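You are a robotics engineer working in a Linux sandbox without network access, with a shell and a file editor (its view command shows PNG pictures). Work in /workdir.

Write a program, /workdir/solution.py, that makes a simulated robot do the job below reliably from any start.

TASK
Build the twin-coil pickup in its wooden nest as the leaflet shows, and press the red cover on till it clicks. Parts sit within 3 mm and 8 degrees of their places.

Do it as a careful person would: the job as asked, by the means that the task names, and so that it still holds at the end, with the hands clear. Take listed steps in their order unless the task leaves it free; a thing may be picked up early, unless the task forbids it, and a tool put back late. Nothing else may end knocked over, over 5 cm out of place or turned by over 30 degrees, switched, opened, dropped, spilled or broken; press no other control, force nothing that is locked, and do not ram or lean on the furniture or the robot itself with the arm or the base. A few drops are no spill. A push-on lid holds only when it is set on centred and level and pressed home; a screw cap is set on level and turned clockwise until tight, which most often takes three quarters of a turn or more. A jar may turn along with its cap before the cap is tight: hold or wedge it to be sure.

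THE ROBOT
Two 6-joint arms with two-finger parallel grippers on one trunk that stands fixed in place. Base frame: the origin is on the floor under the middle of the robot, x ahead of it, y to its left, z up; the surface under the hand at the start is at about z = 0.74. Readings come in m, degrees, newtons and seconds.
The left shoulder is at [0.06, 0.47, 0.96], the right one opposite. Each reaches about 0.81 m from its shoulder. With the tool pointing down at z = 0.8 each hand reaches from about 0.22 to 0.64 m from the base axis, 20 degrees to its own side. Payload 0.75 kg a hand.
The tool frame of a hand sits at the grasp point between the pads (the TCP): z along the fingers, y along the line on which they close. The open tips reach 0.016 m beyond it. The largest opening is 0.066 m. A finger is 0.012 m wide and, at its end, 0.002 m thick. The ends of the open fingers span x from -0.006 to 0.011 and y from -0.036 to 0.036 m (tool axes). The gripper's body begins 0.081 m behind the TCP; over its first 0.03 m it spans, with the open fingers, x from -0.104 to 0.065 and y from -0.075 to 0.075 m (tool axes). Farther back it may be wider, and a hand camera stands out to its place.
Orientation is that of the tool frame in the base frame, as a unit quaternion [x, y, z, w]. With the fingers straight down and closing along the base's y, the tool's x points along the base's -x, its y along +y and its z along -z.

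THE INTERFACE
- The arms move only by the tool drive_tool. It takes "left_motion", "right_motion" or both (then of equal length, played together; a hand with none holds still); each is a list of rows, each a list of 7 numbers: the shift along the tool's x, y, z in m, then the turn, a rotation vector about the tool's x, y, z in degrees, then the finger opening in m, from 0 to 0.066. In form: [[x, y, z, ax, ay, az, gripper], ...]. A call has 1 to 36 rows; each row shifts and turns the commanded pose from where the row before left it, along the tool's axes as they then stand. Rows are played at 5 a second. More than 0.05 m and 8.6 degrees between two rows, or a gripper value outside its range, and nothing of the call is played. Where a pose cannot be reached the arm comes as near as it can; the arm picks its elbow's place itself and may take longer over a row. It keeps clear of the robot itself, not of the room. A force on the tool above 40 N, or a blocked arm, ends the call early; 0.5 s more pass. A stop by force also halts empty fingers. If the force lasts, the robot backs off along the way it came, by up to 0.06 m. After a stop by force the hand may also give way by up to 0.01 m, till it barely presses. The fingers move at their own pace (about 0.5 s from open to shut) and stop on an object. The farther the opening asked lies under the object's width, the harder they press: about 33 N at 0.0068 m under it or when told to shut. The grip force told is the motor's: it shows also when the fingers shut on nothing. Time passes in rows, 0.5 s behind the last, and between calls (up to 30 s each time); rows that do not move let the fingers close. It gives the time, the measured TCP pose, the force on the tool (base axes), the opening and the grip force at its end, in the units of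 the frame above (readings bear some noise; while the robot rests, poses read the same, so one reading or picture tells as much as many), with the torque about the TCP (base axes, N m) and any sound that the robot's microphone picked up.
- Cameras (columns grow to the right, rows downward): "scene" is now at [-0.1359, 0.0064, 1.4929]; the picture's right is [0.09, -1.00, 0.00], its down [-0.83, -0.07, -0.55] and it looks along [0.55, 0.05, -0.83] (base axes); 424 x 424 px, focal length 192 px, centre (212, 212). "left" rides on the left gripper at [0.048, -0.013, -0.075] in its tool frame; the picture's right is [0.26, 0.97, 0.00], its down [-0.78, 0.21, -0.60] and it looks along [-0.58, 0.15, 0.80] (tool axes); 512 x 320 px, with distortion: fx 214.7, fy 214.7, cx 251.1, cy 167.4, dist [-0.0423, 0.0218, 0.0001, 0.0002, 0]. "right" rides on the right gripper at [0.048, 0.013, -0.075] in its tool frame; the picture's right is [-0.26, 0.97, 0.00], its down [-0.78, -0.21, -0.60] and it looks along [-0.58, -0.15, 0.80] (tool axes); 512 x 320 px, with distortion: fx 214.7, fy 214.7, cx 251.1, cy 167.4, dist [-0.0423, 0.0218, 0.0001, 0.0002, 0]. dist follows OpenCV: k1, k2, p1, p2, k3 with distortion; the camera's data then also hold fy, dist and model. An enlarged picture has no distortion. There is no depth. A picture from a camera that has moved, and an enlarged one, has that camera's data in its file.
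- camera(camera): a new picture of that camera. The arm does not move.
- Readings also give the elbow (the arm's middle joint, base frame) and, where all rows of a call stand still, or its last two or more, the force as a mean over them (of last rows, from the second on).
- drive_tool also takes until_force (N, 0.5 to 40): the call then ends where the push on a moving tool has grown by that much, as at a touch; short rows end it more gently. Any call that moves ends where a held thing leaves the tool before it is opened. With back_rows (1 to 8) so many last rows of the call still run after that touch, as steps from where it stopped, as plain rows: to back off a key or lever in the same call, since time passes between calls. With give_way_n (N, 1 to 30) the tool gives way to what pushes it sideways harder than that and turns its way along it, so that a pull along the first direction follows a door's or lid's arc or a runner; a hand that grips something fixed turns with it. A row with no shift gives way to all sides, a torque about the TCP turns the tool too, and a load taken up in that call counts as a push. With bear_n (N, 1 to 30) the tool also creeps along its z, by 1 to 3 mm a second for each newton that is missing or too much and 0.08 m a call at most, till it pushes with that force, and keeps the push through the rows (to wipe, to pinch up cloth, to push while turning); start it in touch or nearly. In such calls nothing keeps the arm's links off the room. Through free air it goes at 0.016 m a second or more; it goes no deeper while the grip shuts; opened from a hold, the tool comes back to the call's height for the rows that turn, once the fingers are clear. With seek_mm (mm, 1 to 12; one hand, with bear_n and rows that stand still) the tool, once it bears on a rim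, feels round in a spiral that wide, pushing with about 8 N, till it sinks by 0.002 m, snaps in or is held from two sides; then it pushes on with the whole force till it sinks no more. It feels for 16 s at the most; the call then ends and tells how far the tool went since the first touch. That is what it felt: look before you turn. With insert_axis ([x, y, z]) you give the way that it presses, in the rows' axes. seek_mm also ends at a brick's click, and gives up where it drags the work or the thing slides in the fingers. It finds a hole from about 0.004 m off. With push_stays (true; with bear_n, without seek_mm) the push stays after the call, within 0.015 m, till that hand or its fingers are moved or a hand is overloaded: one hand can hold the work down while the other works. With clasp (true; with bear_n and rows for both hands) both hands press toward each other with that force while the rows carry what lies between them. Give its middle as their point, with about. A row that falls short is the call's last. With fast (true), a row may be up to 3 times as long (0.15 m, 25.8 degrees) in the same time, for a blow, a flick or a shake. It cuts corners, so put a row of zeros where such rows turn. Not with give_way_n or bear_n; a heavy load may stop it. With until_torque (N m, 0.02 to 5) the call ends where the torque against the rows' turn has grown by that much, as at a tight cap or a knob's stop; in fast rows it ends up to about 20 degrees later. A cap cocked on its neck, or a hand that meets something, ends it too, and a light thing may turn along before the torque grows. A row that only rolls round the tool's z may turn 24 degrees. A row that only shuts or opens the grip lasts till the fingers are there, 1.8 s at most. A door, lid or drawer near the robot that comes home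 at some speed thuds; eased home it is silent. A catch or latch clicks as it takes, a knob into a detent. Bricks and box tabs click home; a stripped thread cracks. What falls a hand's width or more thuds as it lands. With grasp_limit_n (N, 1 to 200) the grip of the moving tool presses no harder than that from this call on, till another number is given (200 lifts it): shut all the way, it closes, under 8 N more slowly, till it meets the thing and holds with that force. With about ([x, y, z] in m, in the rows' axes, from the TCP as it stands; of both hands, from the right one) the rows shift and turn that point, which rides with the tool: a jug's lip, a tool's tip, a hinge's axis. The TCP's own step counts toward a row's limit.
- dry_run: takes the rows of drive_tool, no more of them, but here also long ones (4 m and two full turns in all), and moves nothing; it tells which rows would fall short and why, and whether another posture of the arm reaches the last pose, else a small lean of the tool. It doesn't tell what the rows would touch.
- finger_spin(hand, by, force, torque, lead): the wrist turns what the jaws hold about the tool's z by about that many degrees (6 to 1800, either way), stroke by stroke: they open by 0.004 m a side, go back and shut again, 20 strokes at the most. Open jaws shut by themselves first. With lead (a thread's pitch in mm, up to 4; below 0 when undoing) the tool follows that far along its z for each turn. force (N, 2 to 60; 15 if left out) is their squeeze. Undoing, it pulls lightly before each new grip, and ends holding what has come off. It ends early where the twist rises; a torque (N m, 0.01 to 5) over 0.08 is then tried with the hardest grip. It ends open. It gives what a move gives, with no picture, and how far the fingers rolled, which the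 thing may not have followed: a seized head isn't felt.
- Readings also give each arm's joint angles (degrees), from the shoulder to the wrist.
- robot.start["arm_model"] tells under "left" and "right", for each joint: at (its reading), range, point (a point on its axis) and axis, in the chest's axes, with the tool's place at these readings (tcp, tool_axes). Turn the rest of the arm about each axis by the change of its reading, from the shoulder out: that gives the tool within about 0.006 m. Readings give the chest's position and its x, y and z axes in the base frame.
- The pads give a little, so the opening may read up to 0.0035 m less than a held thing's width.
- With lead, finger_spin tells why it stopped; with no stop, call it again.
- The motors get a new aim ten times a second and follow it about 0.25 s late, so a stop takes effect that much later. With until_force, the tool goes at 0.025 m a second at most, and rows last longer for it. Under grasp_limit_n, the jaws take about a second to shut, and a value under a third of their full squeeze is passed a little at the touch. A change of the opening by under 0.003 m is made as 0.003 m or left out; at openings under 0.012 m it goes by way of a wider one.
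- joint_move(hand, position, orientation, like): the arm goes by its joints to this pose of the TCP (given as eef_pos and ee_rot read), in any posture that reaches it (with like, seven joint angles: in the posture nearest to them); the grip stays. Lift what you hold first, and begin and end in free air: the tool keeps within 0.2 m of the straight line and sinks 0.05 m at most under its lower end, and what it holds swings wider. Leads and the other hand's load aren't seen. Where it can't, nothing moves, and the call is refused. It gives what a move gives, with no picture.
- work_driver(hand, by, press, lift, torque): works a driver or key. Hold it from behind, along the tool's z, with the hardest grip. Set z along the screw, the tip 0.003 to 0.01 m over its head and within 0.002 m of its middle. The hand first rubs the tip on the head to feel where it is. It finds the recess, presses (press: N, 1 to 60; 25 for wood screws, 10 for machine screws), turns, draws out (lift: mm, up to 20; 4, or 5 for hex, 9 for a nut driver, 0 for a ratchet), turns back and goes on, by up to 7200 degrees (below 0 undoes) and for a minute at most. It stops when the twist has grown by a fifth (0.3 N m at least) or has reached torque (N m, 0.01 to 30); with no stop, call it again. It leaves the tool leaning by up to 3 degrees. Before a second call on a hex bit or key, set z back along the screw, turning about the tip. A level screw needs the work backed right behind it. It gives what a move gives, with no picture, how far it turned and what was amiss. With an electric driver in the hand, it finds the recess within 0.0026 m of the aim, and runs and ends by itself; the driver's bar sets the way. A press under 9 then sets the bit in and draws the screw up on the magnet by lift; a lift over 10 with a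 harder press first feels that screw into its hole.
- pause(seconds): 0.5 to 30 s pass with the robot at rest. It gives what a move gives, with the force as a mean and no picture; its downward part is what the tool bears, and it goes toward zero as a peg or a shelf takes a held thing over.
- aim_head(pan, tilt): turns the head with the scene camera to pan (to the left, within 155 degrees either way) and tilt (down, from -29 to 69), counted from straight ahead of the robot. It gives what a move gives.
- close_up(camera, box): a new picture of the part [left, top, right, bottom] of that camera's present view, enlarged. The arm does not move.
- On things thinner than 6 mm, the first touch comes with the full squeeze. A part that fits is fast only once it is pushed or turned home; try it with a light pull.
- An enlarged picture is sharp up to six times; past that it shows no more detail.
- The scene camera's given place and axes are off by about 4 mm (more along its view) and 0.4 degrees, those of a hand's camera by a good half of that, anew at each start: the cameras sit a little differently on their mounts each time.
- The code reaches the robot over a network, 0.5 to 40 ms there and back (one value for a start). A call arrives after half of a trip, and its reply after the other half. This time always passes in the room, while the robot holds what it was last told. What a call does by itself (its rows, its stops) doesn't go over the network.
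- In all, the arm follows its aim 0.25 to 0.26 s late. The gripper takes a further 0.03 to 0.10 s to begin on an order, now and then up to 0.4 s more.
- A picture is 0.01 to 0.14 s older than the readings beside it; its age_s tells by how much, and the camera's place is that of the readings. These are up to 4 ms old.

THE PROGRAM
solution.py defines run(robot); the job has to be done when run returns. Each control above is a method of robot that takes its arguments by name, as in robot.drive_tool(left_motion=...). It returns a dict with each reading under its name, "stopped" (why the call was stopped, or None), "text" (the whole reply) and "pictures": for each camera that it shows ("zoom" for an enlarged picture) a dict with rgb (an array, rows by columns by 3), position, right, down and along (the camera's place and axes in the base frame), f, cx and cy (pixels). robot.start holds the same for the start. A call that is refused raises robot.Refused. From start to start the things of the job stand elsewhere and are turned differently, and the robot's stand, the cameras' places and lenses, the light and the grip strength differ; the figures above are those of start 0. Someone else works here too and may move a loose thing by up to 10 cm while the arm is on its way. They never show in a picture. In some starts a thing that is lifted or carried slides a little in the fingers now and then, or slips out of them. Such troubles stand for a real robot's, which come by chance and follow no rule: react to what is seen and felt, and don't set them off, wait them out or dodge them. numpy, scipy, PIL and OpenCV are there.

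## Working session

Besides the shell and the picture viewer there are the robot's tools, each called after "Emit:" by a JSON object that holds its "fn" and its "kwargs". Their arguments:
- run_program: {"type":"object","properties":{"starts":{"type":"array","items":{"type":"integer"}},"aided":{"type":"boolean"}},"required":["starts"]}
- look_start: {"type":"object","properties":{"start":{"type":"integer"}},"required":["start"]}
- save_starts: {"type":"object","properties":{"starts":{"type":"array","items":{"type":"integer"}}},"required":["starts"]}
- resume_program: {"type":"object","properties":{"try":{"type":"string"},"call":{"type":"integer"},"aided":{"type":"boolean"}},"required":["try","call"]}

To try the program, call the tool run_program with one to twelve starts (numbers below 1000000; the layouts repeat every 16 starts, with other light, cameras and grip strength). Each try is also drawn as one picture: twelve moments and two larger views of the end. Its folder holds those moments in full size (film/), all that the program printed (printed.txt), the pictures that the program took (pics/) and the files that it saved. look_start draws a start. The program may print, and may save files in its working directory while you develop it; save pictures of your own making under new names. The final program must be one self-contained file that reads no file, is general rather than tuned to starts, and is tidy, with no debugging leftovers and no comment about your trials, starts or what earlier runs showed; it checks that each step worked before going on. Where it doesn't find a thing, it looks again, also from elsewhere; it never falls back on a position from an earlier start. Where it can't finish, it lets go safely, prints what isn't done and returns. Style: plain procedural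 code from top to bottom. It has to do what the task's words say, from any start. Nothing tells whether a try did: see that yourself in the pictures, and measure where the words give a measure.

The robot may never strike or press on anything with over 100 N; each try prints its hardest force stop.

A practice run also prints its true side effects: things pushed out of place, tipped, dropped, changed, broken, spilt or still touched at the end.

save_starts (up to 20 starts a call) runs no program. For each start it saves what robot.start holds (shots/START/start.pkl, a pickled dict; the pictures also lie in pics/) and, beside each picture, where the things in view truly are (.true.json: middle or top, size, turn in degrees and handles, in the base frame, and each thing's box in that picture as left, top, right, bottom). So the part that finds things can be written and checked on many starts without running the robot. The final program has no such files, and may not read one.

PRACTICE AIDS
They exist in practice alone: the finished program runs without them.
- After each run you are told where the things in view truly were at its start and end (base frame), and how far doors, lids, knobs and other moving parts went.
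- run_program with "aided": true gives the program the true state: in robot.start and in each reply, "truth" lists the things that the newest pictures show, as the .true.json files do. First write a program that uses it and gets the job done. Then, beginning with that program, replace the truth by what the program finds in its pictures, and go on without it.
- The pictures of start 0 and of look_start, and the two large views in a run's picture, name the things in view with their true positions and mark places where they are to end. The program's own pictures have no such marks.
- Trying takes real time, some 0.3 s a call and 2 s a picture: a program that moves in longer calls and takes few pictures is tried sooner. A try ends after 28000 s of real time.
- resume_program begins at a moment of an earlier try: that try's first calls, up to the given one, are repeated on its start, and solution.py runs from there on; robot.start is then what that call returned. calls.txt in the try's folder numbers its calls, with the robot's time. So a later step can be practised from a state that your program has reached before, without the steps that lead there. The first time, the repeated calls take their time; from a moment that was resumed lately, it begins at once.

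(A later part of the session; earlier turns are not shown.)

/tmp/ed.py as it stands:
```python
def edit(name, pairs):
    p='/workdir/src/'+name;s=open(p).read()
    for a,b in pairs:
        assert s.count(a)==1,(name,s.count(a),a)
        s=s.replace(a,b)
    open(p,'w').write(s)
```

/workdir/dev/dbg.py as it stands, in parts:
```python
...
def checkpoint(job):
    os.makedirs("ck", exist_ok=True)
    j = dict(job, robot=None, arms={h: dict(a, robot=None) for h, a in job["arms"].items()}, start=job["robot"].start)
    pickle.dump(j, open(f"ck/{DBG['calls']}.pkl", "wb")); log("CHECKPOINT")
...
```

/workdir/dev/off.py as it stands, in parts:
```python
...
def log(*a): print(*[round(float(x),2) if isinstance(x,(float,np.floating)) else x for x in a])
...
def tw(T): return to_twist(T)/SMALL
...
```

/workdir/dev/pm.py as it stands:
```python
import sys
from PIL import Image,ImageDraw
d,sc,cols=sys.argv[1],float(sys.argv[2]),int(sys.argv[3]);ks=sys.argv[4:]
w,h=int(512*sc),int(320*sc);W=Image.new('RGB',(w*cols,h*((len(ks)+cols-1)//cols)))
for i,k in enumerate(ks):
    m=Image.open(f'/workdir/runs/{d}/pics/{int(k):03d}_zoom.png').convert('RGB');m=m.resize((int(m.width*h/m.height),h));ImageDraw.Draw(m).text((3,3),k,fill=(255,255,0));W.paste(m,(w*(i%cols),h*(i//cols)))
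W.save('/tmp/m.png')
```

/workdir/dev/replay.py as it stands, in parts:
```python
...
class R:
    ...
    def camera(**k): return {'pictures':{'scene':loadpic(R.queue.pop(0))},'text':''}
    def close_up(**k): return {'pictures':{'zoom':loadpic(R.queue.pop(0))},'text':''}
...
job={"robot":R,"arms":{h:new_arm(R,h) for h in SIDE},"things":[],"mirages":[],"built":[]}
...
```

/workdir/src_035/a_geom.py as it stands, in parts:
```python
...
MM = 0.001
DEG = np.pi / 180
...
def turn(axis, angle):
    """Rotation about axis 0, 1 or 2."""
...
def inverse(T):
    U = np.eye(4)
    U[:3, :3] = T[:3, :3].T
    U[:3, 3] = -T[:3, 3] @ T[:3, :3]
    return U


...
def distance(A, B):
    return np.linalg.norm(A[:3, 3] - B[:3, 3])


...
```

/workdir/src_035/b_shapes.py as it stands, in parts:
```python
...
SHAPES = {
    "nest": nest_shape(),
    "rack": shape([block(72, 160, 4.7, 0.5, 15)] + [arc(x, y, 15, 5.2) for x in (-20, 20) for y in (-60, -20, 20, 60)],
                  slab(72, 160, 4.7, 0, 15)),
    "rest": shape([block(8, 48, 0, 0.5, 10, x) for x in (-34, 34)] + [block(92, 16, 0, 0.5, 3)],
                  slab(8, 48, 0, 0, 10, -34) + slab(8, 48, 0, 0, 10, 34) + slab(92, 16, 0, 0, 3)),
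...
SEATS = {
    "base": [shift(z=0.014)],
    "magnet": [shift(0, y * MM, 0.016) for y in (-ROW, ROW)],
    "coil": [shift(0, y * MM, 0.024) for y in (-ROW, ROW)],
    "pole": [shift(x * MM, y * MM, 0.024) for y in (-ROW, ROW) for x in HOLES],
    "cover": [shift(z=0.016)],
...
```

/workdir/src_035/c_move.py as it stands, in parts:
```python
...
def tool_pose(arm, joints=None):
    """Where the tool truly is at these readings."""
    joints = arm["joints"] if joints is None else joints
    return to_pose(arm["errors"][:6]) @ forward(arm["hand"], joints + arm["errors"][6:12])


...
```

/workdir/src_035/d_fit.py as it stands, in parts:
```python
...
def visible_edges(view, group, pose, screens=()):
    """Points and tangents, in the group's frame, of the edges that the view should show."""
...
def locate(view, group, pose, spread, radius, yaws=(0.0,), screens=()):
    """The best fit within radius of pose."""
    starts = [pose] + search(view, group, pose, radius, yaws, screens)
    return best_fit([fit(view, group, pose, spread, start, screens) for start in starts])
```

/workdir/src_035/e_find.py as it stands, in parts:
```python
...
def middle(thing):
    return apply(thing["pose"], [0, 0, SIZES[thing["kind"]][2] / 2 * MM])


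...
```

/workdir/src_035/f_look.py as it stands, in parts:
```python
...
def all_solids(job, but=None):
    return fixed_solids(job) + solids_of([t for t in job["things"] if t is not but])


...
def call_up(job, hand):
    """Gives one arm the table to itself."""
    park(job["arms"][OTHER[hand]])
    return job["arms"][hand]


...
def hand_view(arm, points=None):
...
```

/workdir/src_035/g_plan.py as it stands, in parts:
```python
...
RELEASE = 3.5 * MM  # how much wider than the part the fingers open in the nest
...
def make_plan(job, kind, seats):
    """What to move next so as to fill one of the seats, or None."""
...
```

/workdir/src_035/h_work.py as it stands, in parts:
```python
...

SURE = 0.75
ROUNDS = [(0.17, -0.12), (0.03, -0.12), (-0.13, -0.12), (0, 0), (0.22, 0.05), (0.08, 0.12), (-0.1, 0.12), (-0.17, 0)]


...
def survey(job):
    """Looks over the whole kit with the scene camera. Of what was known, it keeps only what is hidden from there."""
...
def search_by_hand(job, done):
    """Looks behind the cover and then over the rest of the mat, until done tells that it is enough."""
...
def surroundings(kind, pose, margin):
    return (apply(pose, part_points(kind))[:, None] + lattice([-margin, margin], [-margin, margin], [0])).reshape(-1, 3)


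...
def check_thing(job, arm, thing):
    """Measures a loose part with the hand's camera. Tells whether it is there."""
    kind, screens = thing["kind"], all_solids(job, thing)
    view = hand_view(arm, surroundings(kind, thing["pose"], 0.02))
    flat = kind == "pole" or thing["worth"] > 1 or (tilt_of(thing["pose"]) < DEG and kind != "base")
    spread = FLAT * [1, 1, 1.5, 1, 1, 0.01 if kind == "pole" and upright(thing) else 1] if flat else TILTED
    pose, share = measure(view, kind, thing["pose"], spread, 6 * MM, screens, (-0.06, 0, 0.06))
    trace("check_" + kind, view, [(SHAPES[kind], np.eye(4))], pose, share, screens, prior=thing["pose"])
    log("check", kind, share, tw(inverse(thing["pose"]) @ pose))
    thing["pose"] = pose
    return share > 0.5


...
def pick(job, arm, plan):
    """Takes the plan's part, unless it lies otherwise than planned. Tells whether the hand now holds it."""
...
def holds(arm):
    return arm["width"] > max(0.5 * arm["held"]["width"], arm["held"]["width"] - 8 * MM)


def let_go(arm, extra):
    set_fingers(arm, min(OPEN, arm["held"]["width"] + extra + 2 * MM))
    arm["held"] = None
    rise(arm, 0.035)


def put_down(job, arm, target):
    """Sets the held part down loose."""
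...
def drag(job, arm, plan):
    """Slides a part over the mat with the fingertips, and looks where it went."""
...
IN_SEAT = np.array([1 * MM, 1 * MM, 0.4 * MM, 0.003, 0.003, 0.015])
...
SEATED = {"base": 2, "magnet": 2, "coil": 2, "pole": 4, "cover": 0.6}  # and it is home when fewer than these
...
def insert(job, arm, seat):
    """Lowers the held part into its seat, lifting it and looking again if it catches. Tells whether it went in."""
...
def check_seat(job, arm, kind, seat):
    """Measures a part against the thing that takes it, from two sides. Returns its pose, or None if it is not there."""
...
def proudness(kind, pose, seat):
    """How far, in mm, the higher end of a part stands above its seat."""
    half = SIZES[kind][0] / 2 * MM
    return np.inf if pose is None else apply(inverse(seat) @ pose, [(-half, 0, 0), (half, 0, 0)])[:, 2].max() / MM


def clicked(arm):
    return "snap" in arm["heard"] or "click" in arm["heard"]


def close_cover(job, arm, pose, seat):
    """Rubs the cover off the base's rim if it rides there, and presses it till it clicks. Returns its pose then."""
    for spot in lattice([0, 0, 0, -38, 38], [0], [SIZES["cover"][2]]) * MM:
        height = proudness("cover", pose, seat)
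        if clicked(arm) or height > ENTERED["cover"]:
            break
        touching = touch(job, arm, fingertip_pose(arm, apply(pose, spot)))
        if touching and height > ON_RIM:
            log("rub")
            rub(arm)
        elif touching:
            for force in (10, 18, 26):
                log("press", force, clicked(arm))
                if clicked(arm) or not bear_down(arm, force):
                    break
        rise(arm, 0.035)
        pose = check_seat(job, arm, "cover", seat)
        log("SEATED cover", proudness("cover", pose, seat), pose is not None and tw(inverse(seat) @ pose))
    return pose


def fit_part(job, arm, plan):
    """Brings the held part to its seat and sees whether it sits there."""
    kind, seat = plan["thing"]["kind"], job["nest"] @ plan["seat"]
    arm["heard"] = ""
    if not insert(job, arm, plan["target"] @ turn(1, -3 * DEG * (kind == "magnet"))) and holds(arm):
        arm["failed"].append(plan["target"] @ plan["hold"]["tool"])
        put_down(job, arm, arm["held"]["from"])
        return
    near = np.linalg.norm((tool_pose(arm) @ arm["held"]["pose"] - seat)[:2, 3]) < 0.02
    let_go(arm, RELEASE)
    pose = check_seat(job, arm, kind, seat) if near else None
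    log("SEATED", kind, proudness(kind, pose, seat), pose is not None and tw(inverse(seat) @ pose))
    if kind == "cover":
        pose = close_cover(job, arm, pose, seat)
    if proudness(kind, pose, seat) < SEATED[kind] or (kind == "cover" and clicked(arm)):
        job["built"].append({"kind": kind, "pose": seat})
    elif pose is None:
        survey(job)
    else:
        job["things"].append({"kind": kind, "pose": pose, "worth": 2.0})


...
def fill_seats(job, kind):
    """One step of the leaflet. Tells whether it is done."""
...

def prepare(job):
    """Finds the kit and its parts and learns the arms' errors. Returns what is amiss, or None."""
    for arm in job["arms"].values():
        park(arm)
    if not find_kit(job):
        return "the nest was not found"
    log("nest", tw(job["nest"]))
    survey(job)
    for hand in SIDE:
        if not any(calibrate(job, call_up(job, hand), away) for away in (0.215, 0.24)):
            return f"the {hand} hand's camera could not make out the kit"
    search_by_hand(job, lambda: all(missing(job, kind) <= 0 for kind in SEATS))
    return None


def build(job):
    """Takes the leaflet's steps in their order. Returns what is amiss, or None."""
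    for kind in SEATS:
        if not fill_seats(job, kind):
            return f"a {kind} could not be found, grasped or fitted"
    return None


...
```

View /tmp/m.png

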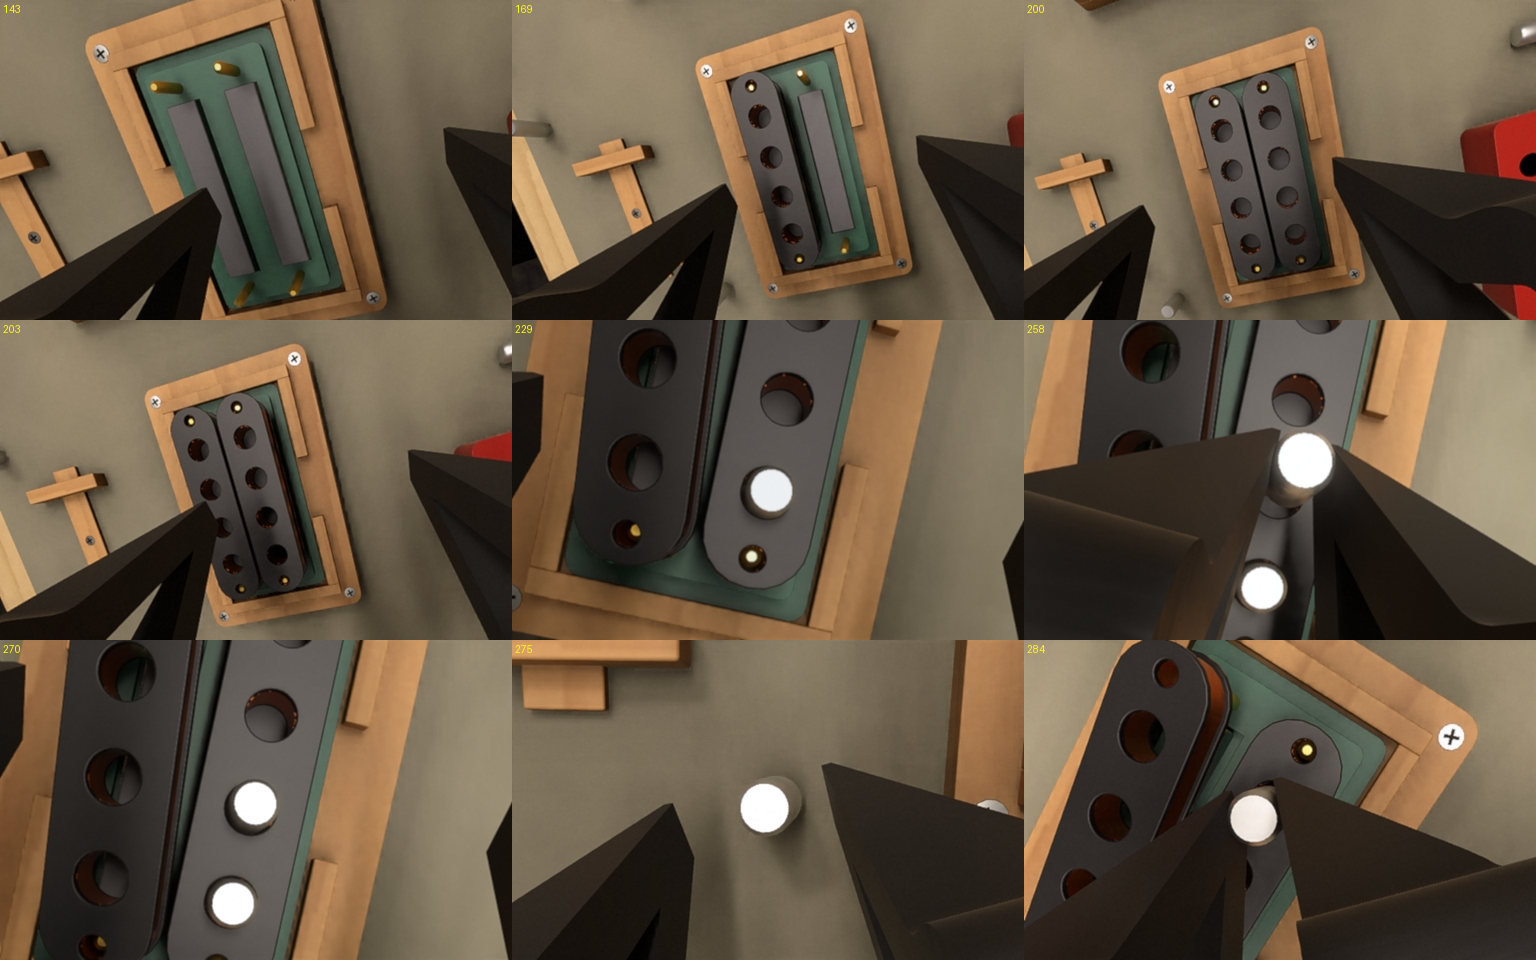

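```bash
cd /workdir; python3 dev/pm.py 035_start1009 1.0 2 208 219; for k in 189 200 203 208 219; do cat runs/035_start1009/pics/${k}_zoom.json | tr -d ' \n' | cut -c1-140; echo; done; grep -n close_up runs/035_start1009/calls.txt | sed -n 37,44p; ls runs/035_start1009/film
```

```text
{"position":[0.4547,-0.0551,0.9022],"right":[0.9589,-0.261,-0.1106],"down":[-0.2384,-0.9537,0.1834],"along":[-0.1533,-0.1495,-0.9768],"f":27

{"position":[0.4382,-0.0546,0.9286],"right":[0.9564,-0.2673,-0.1177],"down":[-0.2444,-0.953,0.1787],"along":[-0.1599,-0.1422,-0.9768],"f":30

{"position":[0.483,-0.0546,0.9286],"right":[0.9577,-0.2642,-0.1143],"down":[-0.2429,-0.9547,0.1718],"along":[-0.1544,-0.1368,-0.9785],"f":32

{"position":[0.597,0.0639,0.8702],"right":[-0.3904,-0.9178,0.0724],"down":[-0.9197,0.3924,0.0141],"along":[-0.0413,-0.061,-0.9973],"f":524.0

{"position":[0.4166,-0.0167,0.8949],"right":[-0.989,-0.1362,0.0573],"down":[-0.1315,0.9883,0.0781],"along":[-0.0672,0.0697,-0.9953],"f":566.

154:154 300.7 s close_up
160:160 306.6 s close_up
171:171 316.5 s close_up
173:173 318.1 s close_up
177:177 336.5 s close_up
187:187 354.3 s close_up
197:197 363.1 s close_up
199:199 368.0 s close_up
00_0s.png
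01_42s.png
02_84s.png
03_135s.png
04_212s.png
05_301s.png
06_421s.png
07_578s.png
08_797s.png
09_933s.png
10_1104s.png
11_1262s.png
```

View /tmp/m.png

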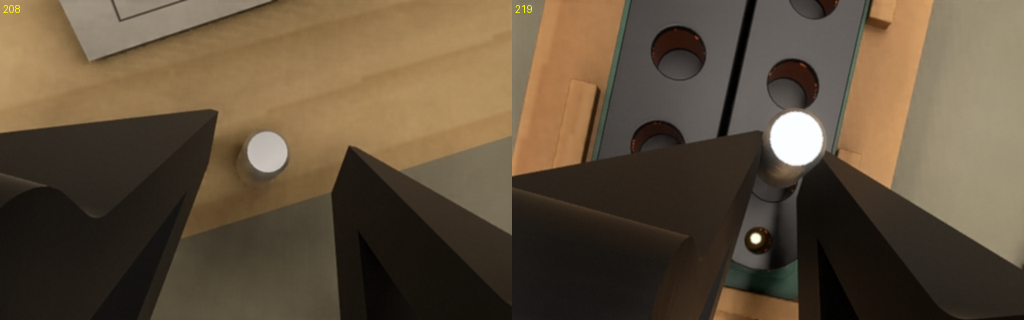

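```bash
cd /workdir; cat > solution.py <<'E'
def run(robot):
    for k in range(14):
        r = robot.camera(camera="right")
        print(round(r.get("time", 0), 1), [(t["name"][:5], [round(1000*c, 1) for c in t["centre"]], {a: b for a, b in t.items() if a in ("turn", "turned", "yaw", "size")}) for t in r["truth"] if ("coil" in t["name"] or "magnet" in t["name"]) and t["centre"][0] > 0.43])
        robot.pause(seconds=0.5 if k < 6 else 6)
E
```

```text
(no output)
```

Emit:
{"fn": "resume_program", "kwargs": {"try": "035_start1009", "call": 171, "aided": true}}

```text
start 1009: the program ran to its end; ended at 375 s after 28 calls; force stops 0; side effects: none; picture: runs/037_start1009/film.png
truly, at the start (base frame, m): green pickup base middle [0.312, 0.178, 0.752], turned 143.0 degrees; grey bar magnet middle [0.363, -0.001, 0.744], turned 68.0 degrees; wound coil middle [0.417, -0.194, 0.747], turned -90.0 degrees; grey bar magnet middle [0.354, -0.211, 0.744], turned -97.0 degrees; wound coil middle [0.532, -0.228, 0.747], turned 162.0 degrees; steel pole piece middle [0.562, 0.192, 0.75], turned -31.0 degrees; steel pole piece middle [0.497, -0.008, 0.745], turned 80.0 degrees; steel pole piece middle [0.354, -0.117, 0.75], turned -140.0 degrees; steel pole piece middle [0.616, 0.059, 0.75], turned 62.0 degrees; steel pole piece middle [0.373, -0.205, 0.745], turned 80.0 degrees; steel pole piece middle [0.586, 0.025, 0.75], turned 106.0 degrees; red pickup cover middle [0.568, -0.104, 0.754], turned 92.0 degrees; silver knurled nut middle [0.325, 0.255, 0.744], turned -90.0 degrees; silver knurled nut middle [0.385, 0.255, 0.744], turned -90.0 degrees; red tape gun middle [0.439, -0.378, 0.769], turned 5.0 degrees; silver knurled nut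 middle [0.445, 0.255, 0.744], turned -90.0 degrees
truly, at the end (base frame, m): green pickup base middle [0.429, -0.054, 0.766], turned -90.0 degrees; grey bar magnet middle [0.44, -0.054, 0.76], turned 90.0 degrees; wound coil middle [0.417, -0.054, 0.771], turned -90.0 degrees; grey bar magnet middle [0.417, -0.054, 0.76], turned 90.0 degrees; wound coil middle [0.441, -0.054, 0.771], turned -90.0 degrees; steel pole piece middle [0.562, 0.192, 0.75], turned -31.0 degrees; steel pole piece middle [0.578, -0.015, 0.745], turned 90.0 degrees; steel pole piece middle [0.354, -0.117, 0.75], turned -140.0 degrees; steel pole piece middle [0.616, 0.059, 0.75], turned 62.0 degrees; steel pole piece middle [0.373, -0.205, 0.745], turned 80.0 degrees; steel pole piece middle [0.586, 0.025, 0.75], turned 106.0 degrees; steel pole piece middle [0.258, 0.06, 0.75], turned 33.0 degrees; steel pole piece middle [0.272, 0.009, 0.75], turned -55.0 degrees; red pickup cover middle [0.568, -0.104, 0.754], turned 92.0 degrees; tapered control panel middle [0.32, 0.4, 0.751], turned -90.0 degrees; red tape gun middle [0.439, -0.378, 0.769], turned 5.0 degrees
truly, parts that move: brown carton left bottom flap turns from 90 (shut) to 0 (open) degrees: 0 at the start, 0 to 0 on the way, 0 at the end; brown carton front bottom flap turns from 90 (shut) to 0 (open) degrees: 0 at the start, 0 to 0 on the way, 0 at the end; brown carton left wall turns from 90 (shut) to 0 (open) degrees: 2 at the start, 2 to 2 on the way, 2 at the end
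0 [('grey ', [440.0, -54.0, 760.0], {'size': [0.072, 0.012, 0.008], 'yaw': 90.0}), ('wound', [441.0, -54.0, 771.0], {'size': [0.096, 0.022, 0.014], 'yaw': -90.0})]
0 [('grey ', [440.0, -54.0, 760.0], {'size': [0.072, 0.012, 0.008], 'yaw': 90.0}), ('wound', [441.0, -54.0, 771.0], {'size': [0.096, 0.022, 0.014], 'yaw': -90.0})]
0 [('grey ', [440.0, -54.0, 760.0], {'size': [0.072, 0.012, 0.008], 'yaw': 90.0}), ('wound', [441.0, -54.0, 771.0], {'size': [0.096, 0.022, 0.014], 'yaw': -90.0})]
0 [('grey ', [440.0, -54.0, 760.0], {'size': [0.072, 0.012, 0.008], 'yaw': 90.0}), ('wound', [441.0, -54.0, 771.0], {'size': [0.096, 0.022, 0.014], 'yaw': -90.0})]
0 [('grey ', [440.0, -54.0, 760.0], {'size': [0.072, 0.012, 0.008], 'yaw': 90.0}), ('wound', [441.0, -54.0, 771.0], {'size': [0.096, 0.022, 0.014], 'yaw': -90.0})]
0 [('grey ', [440.0, -54.0, 760.0], {'size': [0.072, 0.012, 0.008], 'yaw': 90.0}), ('wound', [441.0, -54.0, 771.0], {'size': [0.096, 0.022, 0.014], 'yaw': -90.0})]
0 [('grey ', [440.0, -54.0, 760.0], {'size': [0.072, 0.012, 0.008], 'yaw': 90.0}), ('wound', [441.0, -54.0, 771.0], {'size': [0.096, 0.022, 0.014], 'yaw': -90.0})]
0 [('grey ', [440.0, -54.0, 760.0], {'size': [0.072, 0.012, 0.008], 'yaw': 90.0}), ('wound', [441.0, -54.0, 771.0], {'size': [0.096, 0.022, 0.014], 'yaw': -90.0})]
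0 [('grey ', [440.0, -54.0, 760.0], {'size': [0.072, 0.012, 0.008], 'yaw': 90.0}), ('wound', [441.0, -54.0, 771.0], {'size': [0.096, 0.022, 0.014], 'yaw': -90.0})]
0 [('grey ', [440.0, -54.0, 760.0], {'size': [0.072, 0.012, 0.008], 'yaw': 90.0}), ('wound', [441.0, -54.0, 771.0], {'size': [0.096, 0.022, 0.014], 'yaw': -90.0})]
0 [('grey ', [440.0, -54.0, 760.0], {'size': [0.072, 0.012, 0.008], 'yaw': 90.0}), ('wound', [441.0, -54.0, 771.0], {'size': [0.096, 0.022, 0.014], 'yaw': -90.0})]
0 [('grey ', [440.0, -54.0, 760.0], {'size': [0.072, 0.012, 0.008], 'yaw': 90.0}), ('wound', [441.0, -54.0, 771.0], {'size': [0.096, 0.022, 0.014], 'yaw': -90.0})]
0 [('grey ', [440.0, -54.0, 760.0], {'size': [0.072, 0.012, 0.008], 'yaw': 90.0}), ('wound', [441.0, -54.0, 771.0], {'size': [0.096, 0.022, 0.014], 'yaw': -90.0})]
0 [('grey ', [440.0, -54.0, 760.0], {'size': [0.072, 0.012, 0.008], 'yaw': 90.0}), ('wound', [441.0, -54.0, 771.0], {'size': [0.096, 0.022, 0.014], 'yaw': -90.0})]
```

```bash
cd /workdir && sed -n 186,198p runs/035_start1009/calls.txt | tr '\n' ';'; cat > solution.py <<'E'
def run(robot):
    s = robot.start
    print({k: s[k] for k in s if k.startswith("left_") and "elbow" not in k}, s["stopped"], [l for l in s["text"].split("\n") if not l.startswith(("left", "right", "chest", "head"))])
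    robot.close_up(camera="left", box=[140, 60, 380, 210])
    robot.close_up(camera="scene", box=[195, 180, 265, 250])
E
```

```text
186 354.3 s drive_tool;187 354.3 s close_up;188 355.2 s drive_tool;189 356.1 s drive_tool;190 357.0 s drive_tool;191 357.9 s drive_tool;192 358.8 s drive_tool;193 359.8 s drive_tool;194 360.6 s drive_tool;195 361.9 s drive_tool;196 363.1 s drive_tool;197 363.1 s close_up;198 368.0 s drive_tool;
```

Emit:
{"fn": "resume_program", "kwargs": {"try": "035_start1009", "call": 193}}

```text
start 1009: the program ran to its end; ended at 360 s after 2 calls; force stops 0; side effects: pu coil0 is still touched; pu pole3 is still touched; picture: runs/038_start1009/film.png
truly, at the start (base frame, m): green pickup base middle [0.312, 0.178, 0.752], turned 143.0 degrees; grey bar magnet middle [0.363, -0.001, 0.744], turned 68.0 degrees; wound coil middle [0.417, -0.194, 0.747], turned -90.0 degrees; grey bar magnet middle [0.354, -0.211, 0.744], turned -97.0 degrees; wound coil middle [0.532, -0.228, 0.747], turned 162.0 degrees; steel pole piece middle [0.562, 0.192, 0.75], turned -31.0 degrees; steel pole piece middle [0.497, -0.008, 0.745], turned 80.0 degrees; steel pole piece middle [0.354, -0.117, 0.75], turned -140.0 degrees; steel pole piece middle [0.616, 0.059, 0.75], turned 62.0 degrees; steel pole piece middle [0.373, -0.205, 0.745], turned 80.0 degrees; steel pole piece middle [0.586, 0.025, 0.75], turned 106.0 degrees; red pickup cover middle [0.568, -0.104, 0.754], turned 92.0 degrees; silver knurled nut middle [0.325, 0.255, 0.744], turned -90.0 degrees; silver knurled nut middle [0.385, 0.255, 0.744], turned -90.0 degrees; red tape gun middle [0.439, -0.378, 0.769], turned 5.0 degrees; silver knurled nut middle [0.445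, 0.255, 0.744], turned -90.0 degrees
truly, at the end (base frame, m): green pickup base middle [0.431, -0.054, 0.766], turned -90.0 degrees; grey bar magnet middle [0.443, -0.054, 0.762], turned 90.0 degrees; wound coil middle [0.419, -0.054, 0.771], turned -90.0 degrees; wound coil middle [0.446, -0.054, 0.779], turned -86.0 degrees; steel pole piece middle [0.578, -0.015, 0.745], turned 90.0 degrees; steel pole piece middle [0.354, -0.117, 0.75], turned -140.0 degrees; steel pole piece middle [0.418, -0.025, 0.782], turned 2.0 degrees; steel pole piece middle [0.373, -0.205, 0.745], turned 80.0 degrees; steel pole piece middle [0.272, 0.009, 0.75], turned -55.0 degrees; red pickup cover middle [0.568, -0.104, 0.754], turned 92.0 degrees; brown carton left bottom flap middle [0.328, -0.565, 0.748], turned to 0.0 degrees (shut 90.0, open 0.0); brown carton front bottom flap middle [0.324, -0.595, 0.742], turned to 0.0 degrees (shut 90.0, open 0.0); brown carton left wall middle [0.415, -0.565, 0.748], turned to 2.0 degrees (shut 90.0, open 0.0); red tape gun middle [0.439, -0.378, 0.769], turned 5.0 degrees; brown carton middle [0.415, -0.595, 0.742], turned -90.0 degrees; brown carton left top flap middle [0.502, -0.565, 0.748], turned to 0.0 degrees (shut 90.0, open 0.0)
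truly, parts that move: brown carton left bottom flap turns from 90 (shut) to 0 (open) degrees: 0 at the start, 0 to 0 on the way, 0 at the end; brown carton front bottom flap turns from 90 (shut) to 0 (open) degrees: 0 at the start, 0 to 0 on the way, 0 at the end; brown carton left wall turns from 90 (shut) to 0 (open) degrees: 2 at the start, 2 to 2 on the way, 2 at the end; brown carton left top flap turns from 90 (shut) to 0 (open) degrees: 0 at the start, 0 to 0 on the way, 0 at the end
{'left_eef_pos': [0.4121, -0.0147, 0.7872], 'left_ee_rot': [-0.643, 0.714, -0.217, -0.174], 'left_force': [-2.6, 2.8, 5.6], 'left_wrist_torque': [-0.14, -0.14, 0.1], 'left_width': 0.0078, 'left_grip_force': 32.5, 'left_joint angles': [47.5, 47.3, 0.0, 75.7, 35.0, 36.2, 106.5]} None ['time: 359.8']
```

Emit:
{"fn": "resume_program", "kwargs": {"try": "035_start1009", "call": 192}}

```text
start 1009: the program ran to its end; ended at 359 s after 2 calls; force stops 0; side effects: pu pole3 is still touched; picture: runs/039_start1009/film.png
truly, at the start (base frame, m): green pickup base middle [0.312, 0.178, 0.752], turned 143.0 degrees; grey bar magnet middle [0.363, -0.001, 0.744], turned 68.0 degrees; wound coil middle [0.417, -0.194, 0.747], turned -90.0 degrees; grey bar magnet middle [0.354, -0.211, 0.744], turned -97.0 degrees; wound coil middle [0.532, -0.228, 0.747], turned 162.0 degrees; steel pole piece middle [0.562, 0.192, 0.75], turned -31.0 degrees; steel pole piece middle [0.497, -0.008, 0.745], turned 80.0 degrees; steel pole piece middle [0.354, -0.117, 0.75], turned -140.0 degrees; steel pole piece middle [0.616, 0.059, 0.75], turned 62.0 degrees; steel pole piece middle [0.373, -0.205, 0.745], turned 80.0 degrees; steel pole piece middle [0.586,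 0.025, 0.75], turned 106.0 degrees; red pickup cover middle [0.568, -0.104, 0.754], turned 92.0 degrees; silver knurled nut middle [0.325, 0.255, 0.744], turned -90.0 degrees; silver knurled nut middle [0.385, 0.255, 0.744], turned -90.0 degrees; red tape gun middle [0.439, -0.378, 0.769], turned 5.0 degrees; silver knurled nut middle [0.445, 0.255, 0.744], turned -90.0 degrees
truly, at the end (base frame, m): green pickup base middle [0.431, -0.055, 0.766], turned -90.0 degrees; grey bar magnet middle [0.443, -0.054, 0.762], turned 90.0 degrees; wound coil middle [0.419, -0.054, 0.771], turned -90.0 degrees; wound coil middle [0.445, -0.054, 0.779], turned -87.0 degrees; steel pole piece middle [0.578, -0.015, 0.745], turned 90.0 degrees; steel pole piece middle [0.354, -0.117, 0.75], turned -140.0 degrees; steel pole piece middle [0.419, -0.026, 0.784], turned 2.0 degrees; steel pole piece middle [0.373, -0.205, 0.745], turned 80.0 degrees; steel pole piece middle [0.272, 0.009, 0.75], turned -55.0 degrees; red pickup cover middle [0.568, -0.104, 0.754], turned 92.0 degrees; brown carton left bottom flap middle [0.328, -0.565, 0.748], turned to 0.0 degrees (shut 90.0, open 0.0); brown carton front bottom flap middle [0.324, -0.595, 0.742], turned to 0.0 degrees (shut 90.0, open 0.0); brown carton left wall middle [0.415, -0.565, 0.748], turned to 2.0 degrees (shut 90.0, open 0.0); red tape gun middle [0.439, -0.378, 0.769], turned 5.0 degrees; brown carton middle [0.415, -0.595, 0.742], turned -90.0 degrees; brown carton left top flap middle [0.502, -0.565, 0.748], turned to 0.0 degrees (shut 90.0, open 0.0)
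truly, parts that move: brown carton left bottom flap turns from 90 (shut) to 0 (open) degrees: 0 at the start, 0 to 0 on the way, 0 at the end; brown carton front bottom flap turns from 90 (shut) to 0 (open) degrees: 0 at the start, 0 to 0 on the way, 0 at the end; brown carton left wall turns from 90 (shut) to 0 (open) degrees: 2 at the start, 2 to 2 on the way, 2 at the end; brown carton left top flap turns from 90 (shut) to 0 (open) degrees: 0 at the start, 0 to 0 on the way, 0 at the end
{'left_eef_pos': [0.4125, -0.0153, 0.7889], 'left_ee_rot': [-0.644, 0.713, -0.216, -0.173], 'left_force': [3.0, -2.1, 2.3], 'left_wrist_torque': [0.09, 0.2, -0.09], 'left_width': 0.0078, 'left_grip_force': 32.5, 'left_joint angles': [47.6, 47.2, 0.0, 75.4, 34.5, 36.4, 107.3]} None ['time: 358.8']
```

Emit:
{"fn": "resume_program", "kwargs": {"try": "035_start1009", "call": 191}}

```text
start 1009: the program ran to its end; ended at 358 s after 2 calls; force stops 0; side effects: pu pole3 is still touched; pu pole3 does not stay where it was left; picture: runs/040_start1009/film.png
truly, at the start (base frame, m): green pickup base middle [0.312, 0.178, 0.752], turned 143.0 degrees; grey bar magnet middle [0.363, -0.001, 0.744], turned 68.0 degrees; wound coil middle [0.417, -0.194, 0.747], turned -90.0 degrees; grey bar magnet middle [0.354, -0.211, 0.744], turned -97.0 degrees; wound coil middle [0.532, -0.228, 0.747], turned 162.0 degrees; steel pole piece middle [0.562, 0.192, 0.75], turned -31.0 degrees; steel pole piece middle [0.497, -0.008, 0.745], turned 80.0 degrees; steel pole piece middle [0.354, -0.117, 0.75], turned -140.0 degrees; steel pole piece middle [0.616, 0.059, 0.75], turned 62.0 degrees; steel pole piece middle [0.373, -0.205, 0.745], turned 80.0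 degrees; steel pole piece middle [0.586, 0.025, 0.75], turned 106.0 degrees; red pickup cover middle [0.568, -0.104, 0.754], turned 92.0 degrees; silver knurled nut middle [0.325, 0.255, 0.744], turned -90.0 degrees; silver knurled nut middle [0.385, 0.255, 0.744], turned -90.0 degrees; red tape gun middle [0.439, -0.378, 0.769], turned 5.0 degrees; silver knurled nut middle [0.445, 0.255, 0.744], turned -90.0 degrees
truly, at the end (base frame, m): green pickup base middle [0.429, -0.054, 0.766], turned -90.0 degrees; wound coil middle [0.417, -0.054, 0.771], turned -90.0 degrees; wound coil middle [0.441, -0.054, 0.771], turned -90.0 degrees; steel pole piece middle [0.354, -0.117, 0.75], turned -140.0 degrees; steel pole piece middle [0.416, -0.026, 0.788], turned 1.0 degrees; steel pole piece middle [0.373, -0.205, 0.745], turned 80.0 degrees; steel pole piece middle [0.272, 0.009, 0.75], turned -55.0 degrees; red pickup cover middle [0.568, -0.104, 0.754], turned 92.0 degrees; brown carton left bottom flap middle [0.328, -0.565, 0.748], turned to 0.0 degrees (shut 90.0, open 0.0); brown carton front bottom flap middle [0.324, -0.595, 0.742], turned to 0.0 degrees (shut 90.0, open 0.0); brown carton left wall middle [0.415, -0.565, 0.748], turned to 2.0 degrees (shut 90.0, open 0.0); red tape gun middle [0.439, -0.378, 0.769], turned 5.0 degrees; brown carton middle [0.415, -0.595, 0.742], turned -90.0 degrees; brown carton left top flap middle [0.502, -0.565, 0.748], turned to 0.0 degrees (shut 90.0, open 0.0); leaflet middle [0.756, -0.116, 0.873], turned -86.0 degrees; brown carton front top flap middle [0.506, -0.595, 0.742], turned to 0.0 degrees (shut 90.0, open 0.0)
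truly, parts that move: brown carton left bottom flap turns from 90 (shut) to 0 (open) degrees: 0 at the start, 0 to 0 on the way, 0 at the end; brown carton front bottom flap turns from 90 (shut) to 0 (open) degrees: 0 at the start, 0 to 0 on the way, 0 at the end; brown carton left wall turns from 90 (shut) to 0 (open) degrees: 2 at the start, 2 to 2 on the way, 2 at the end; brown carton left top flap turns from 90 (shut) to 0 (open) degrees: 0 at the start, 0 to 0 on the way, 0 at the end; brown carton front top flap turns from 90 (shut) to 0 (open) degrees: 0 at the start, 0 to 0 on the way, 0 at the end
{'left_eef_pos': [0.41, -0.0151, 0.7933], 'left_ee_rot': [-0.642, 0.716, -0.212, -0.177], 'left_force': [-3.6, 4.7, 6.6], 'left_wrist_torque': [0.08, 0.21, -0.14], 'left_width': 0.0078, 'left_grip_force': 32.5, 'left_joint angles': [47.6, 46.7, 0.0, 75.4, 34.5, 37.6, 107.3]} None ['time: 357.9']
```

```bash
cd /workdir; python3 - <<'E'
exec(open('/tmp/ed.py').read())
s=open('src/h_work.py').read()
edit('h_work.py',[
(s[s.index('def fit_part('):s.index('def prepare(')],'''def note_seat(job, kind, pose, seat):
    """Counts a part as built in or as loose. Under a coil that is off its seat, the magnet has to be set anew too."""
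    if proudness(kind, pose, seat) < SEATED[kind]:
        job["built"].append({"kind": kind, "pose": seat})
        return
    for part in job["built"] if kind == "coil" else []:
        if part["kind"] == "magnet" and distance(part["pose"], seat) < 0.01:
            job["built"] = [t for t in job["built"] if t is not part]
            job["things"].append(dict(part, worth=IN_NEST))
    if pose is None:
        survey(job)
    else:
        job["things"].append({"kind": kind, "pose": pose, "worth": IN_NEST})


def check_others(job, arm, parts):
    """Looks whether those of these built parts that show have stayed in their seats."""
    view = hand_view(arm, surroundings("cover", job["nest"] @ SEATS["cover"][0], 0.01))
    for part in parts:
        kind, seat, rest = part["kind"], part["pose"], [t for t in job["built"] if t is not part]
        group, screens = [(SHAPES[kind], np.eye(4))], all_solids(dict(job, built=rest))
        shown = len(visible_edges(view, group, seat, screens)) > 50
        log("other", kind, locate(view, group, seat, IN_SEAT, 2 * MM, screens=screens)[1], len(visible_edges(view, group, seat, screens))) if shown else 0
        if shown and locate(view, group, seat, IN_SEAT, 2 * MM, screens=screens)[1] < 0.5:
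            job["built"] = rest
            note_seat(job, kind, check_seat(job, arm, kind, seat), seat)
            return


def fit_part(job, arm, plan):
    """Brings the held part to its seat and sees whether it sits there."""
    kind, seat = plan["thing"]["kind"], job["nest"] @ plan["seat"]
    others = [t for t in job["built"] if t["kind"] in ("magnet", "coil")]
    arm["heard"] = ""
    if not insert(job, arm, plan["target"] @ turn(1, -3 * DEG * (kind == "magnet"))) and holds(arm):
        arm["failed"].append(plan["target"] @ plan["hold"]["tool"])
        put_down(job, arm, arm["held"]["from"])
        return
    near = np.linalg.norm((tool_pose(arm) @ arm["held"]["pose"] - seat)[:2, 3]) < 0.02
    let_go(arm, RELEASE)
    if not near:
        survey(job)
        return
    pose = check_seat(job, arm, kind, seat)
    log("SEATED", kind, proudness(kind, pose, seat), pose is not None and tw(inverse(seat) @ pose))
    if kind == "cover":
        pose = close_cover(job, arm, pose, seat)
    note_seat(job, kind, pose, seat)
    if others and kind != "cover" and proudness(kind, pose, seat) < SEATED[kind]:
        check_others(job, arm, others)


# ---------------------------------------------------------------- the whole job

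def empty_seats(job, kind):
    filled = [t["pose"] for t in job["built"] if t["kind"] == kind]
    return [seat for seat in SEATS[kind] if all(distance(job["nest"] @ seat, T) > 3 * MM for T in filled)]


def work_on(job, kind):
    """Makes one move toward fitting a part of this kind, or else looks about. Tells whether there was a move."""
    seats = empty_seats(job, kind)
    checkpoint(job)
    plan = make_plan(job, kind, seats)
    if not plan:
        survey(job)
        search_by_hand(job, lambda: make_plan(job, kind, seats))
        return False
    arm = call_up(job, plan["hand"])
    log("PLAN", plan["thing"]["kind"], np.round(middle(plan["thing"]) / MM), plan["hand"], plan["hold"]["tag"], "cost", plan["cost"], "aside" if plan["seat"] is None else plan["seat"][:2, 3] / MM) if "way" not in plan else 0
    if "way" in plan:
        drag(job, arm, plan)
    elif pick(job, arm, plan):
        if plan["seat"] is None:
            put_down(job, arm, plan["target"])
        else:
            fit_part(job, arm, plan)
    return True


'''),
('''    for kind in SEATS:
        if not fill_seats(job, kind):
            return f"a {kind} could not be found, grasped or fitted"
    return None
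''','''    moves, fruitless = {kind: 2 * len(seats) + 14 for kind, seats in SEATS.items()}, 0
    while True:
        kind = next((kind for kind in SEATS if empty_seats(job, kind)), None)
        if kind is None:
            return None
        if fruitless == 3:
            return f"no {kind} was found that could be grasped"
        if moves[kind] == 0:
            return f"a {kind} could not be fitted"
        moves[kind] -= 1
        fruitless = 0 if work_on(job, kind) else fruitless + 1
'''),
('''        log("SEATED cover", proudness("cover", pose, seat), pose is not None and tw(inverse(seat) @ pose))
    return pose
''','''        log("SEATED cover", proudness("cover", pose, seat), pose is not None and tw(inverse(seat) @ pose))
    return seat if clicked(arm) else pose
'''),
('''SURE = 0.75
''','''SURE = 0.75
IN_NEST = 2.0  # the worth of a part that was measured on its seat
'''),
('''thing["worth"] > 1 or (tilt''','''thing["worth"] == IN_NEST or (tilt'''),
])
E
cat dev/res.py; cat >> dev/replay.py <<'E'
job['things']=[t for t in job['things'] if t['kind'] in('pole','cover') and np.linalg.norm(middle(t)[:2]-[.622,.061])>.01]
os.makedirs(D+'../ck',exist_ok=True)
pickle.dump(dict(job,robot=None,arms={h:dict(a,robot=None) for h,a in job['arms'].items()},start=R.start),open(D+'../ck/197.pkl','wb'));print(len(job['things']))
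E
python3 dev/replay.py | tail -1
```

```text
import sys,subprocess
run,call=sys.argv[1:3]
open('/tmp/res_extra.py','w').write(f'''
def run(robot):
    robot = Spy(robot); job = restore(robot, '/workdir/runs/{run}/ck/{call}.pkl')
    {sys.argv[3] if len(sys.argv)>3 else "print(build(job))"}
    withdraw(job)
''')
subprocess.run(['python3','/workdir/build.py']+sys.argv[4:]+['/tmp/res_extra.py'])
8
```

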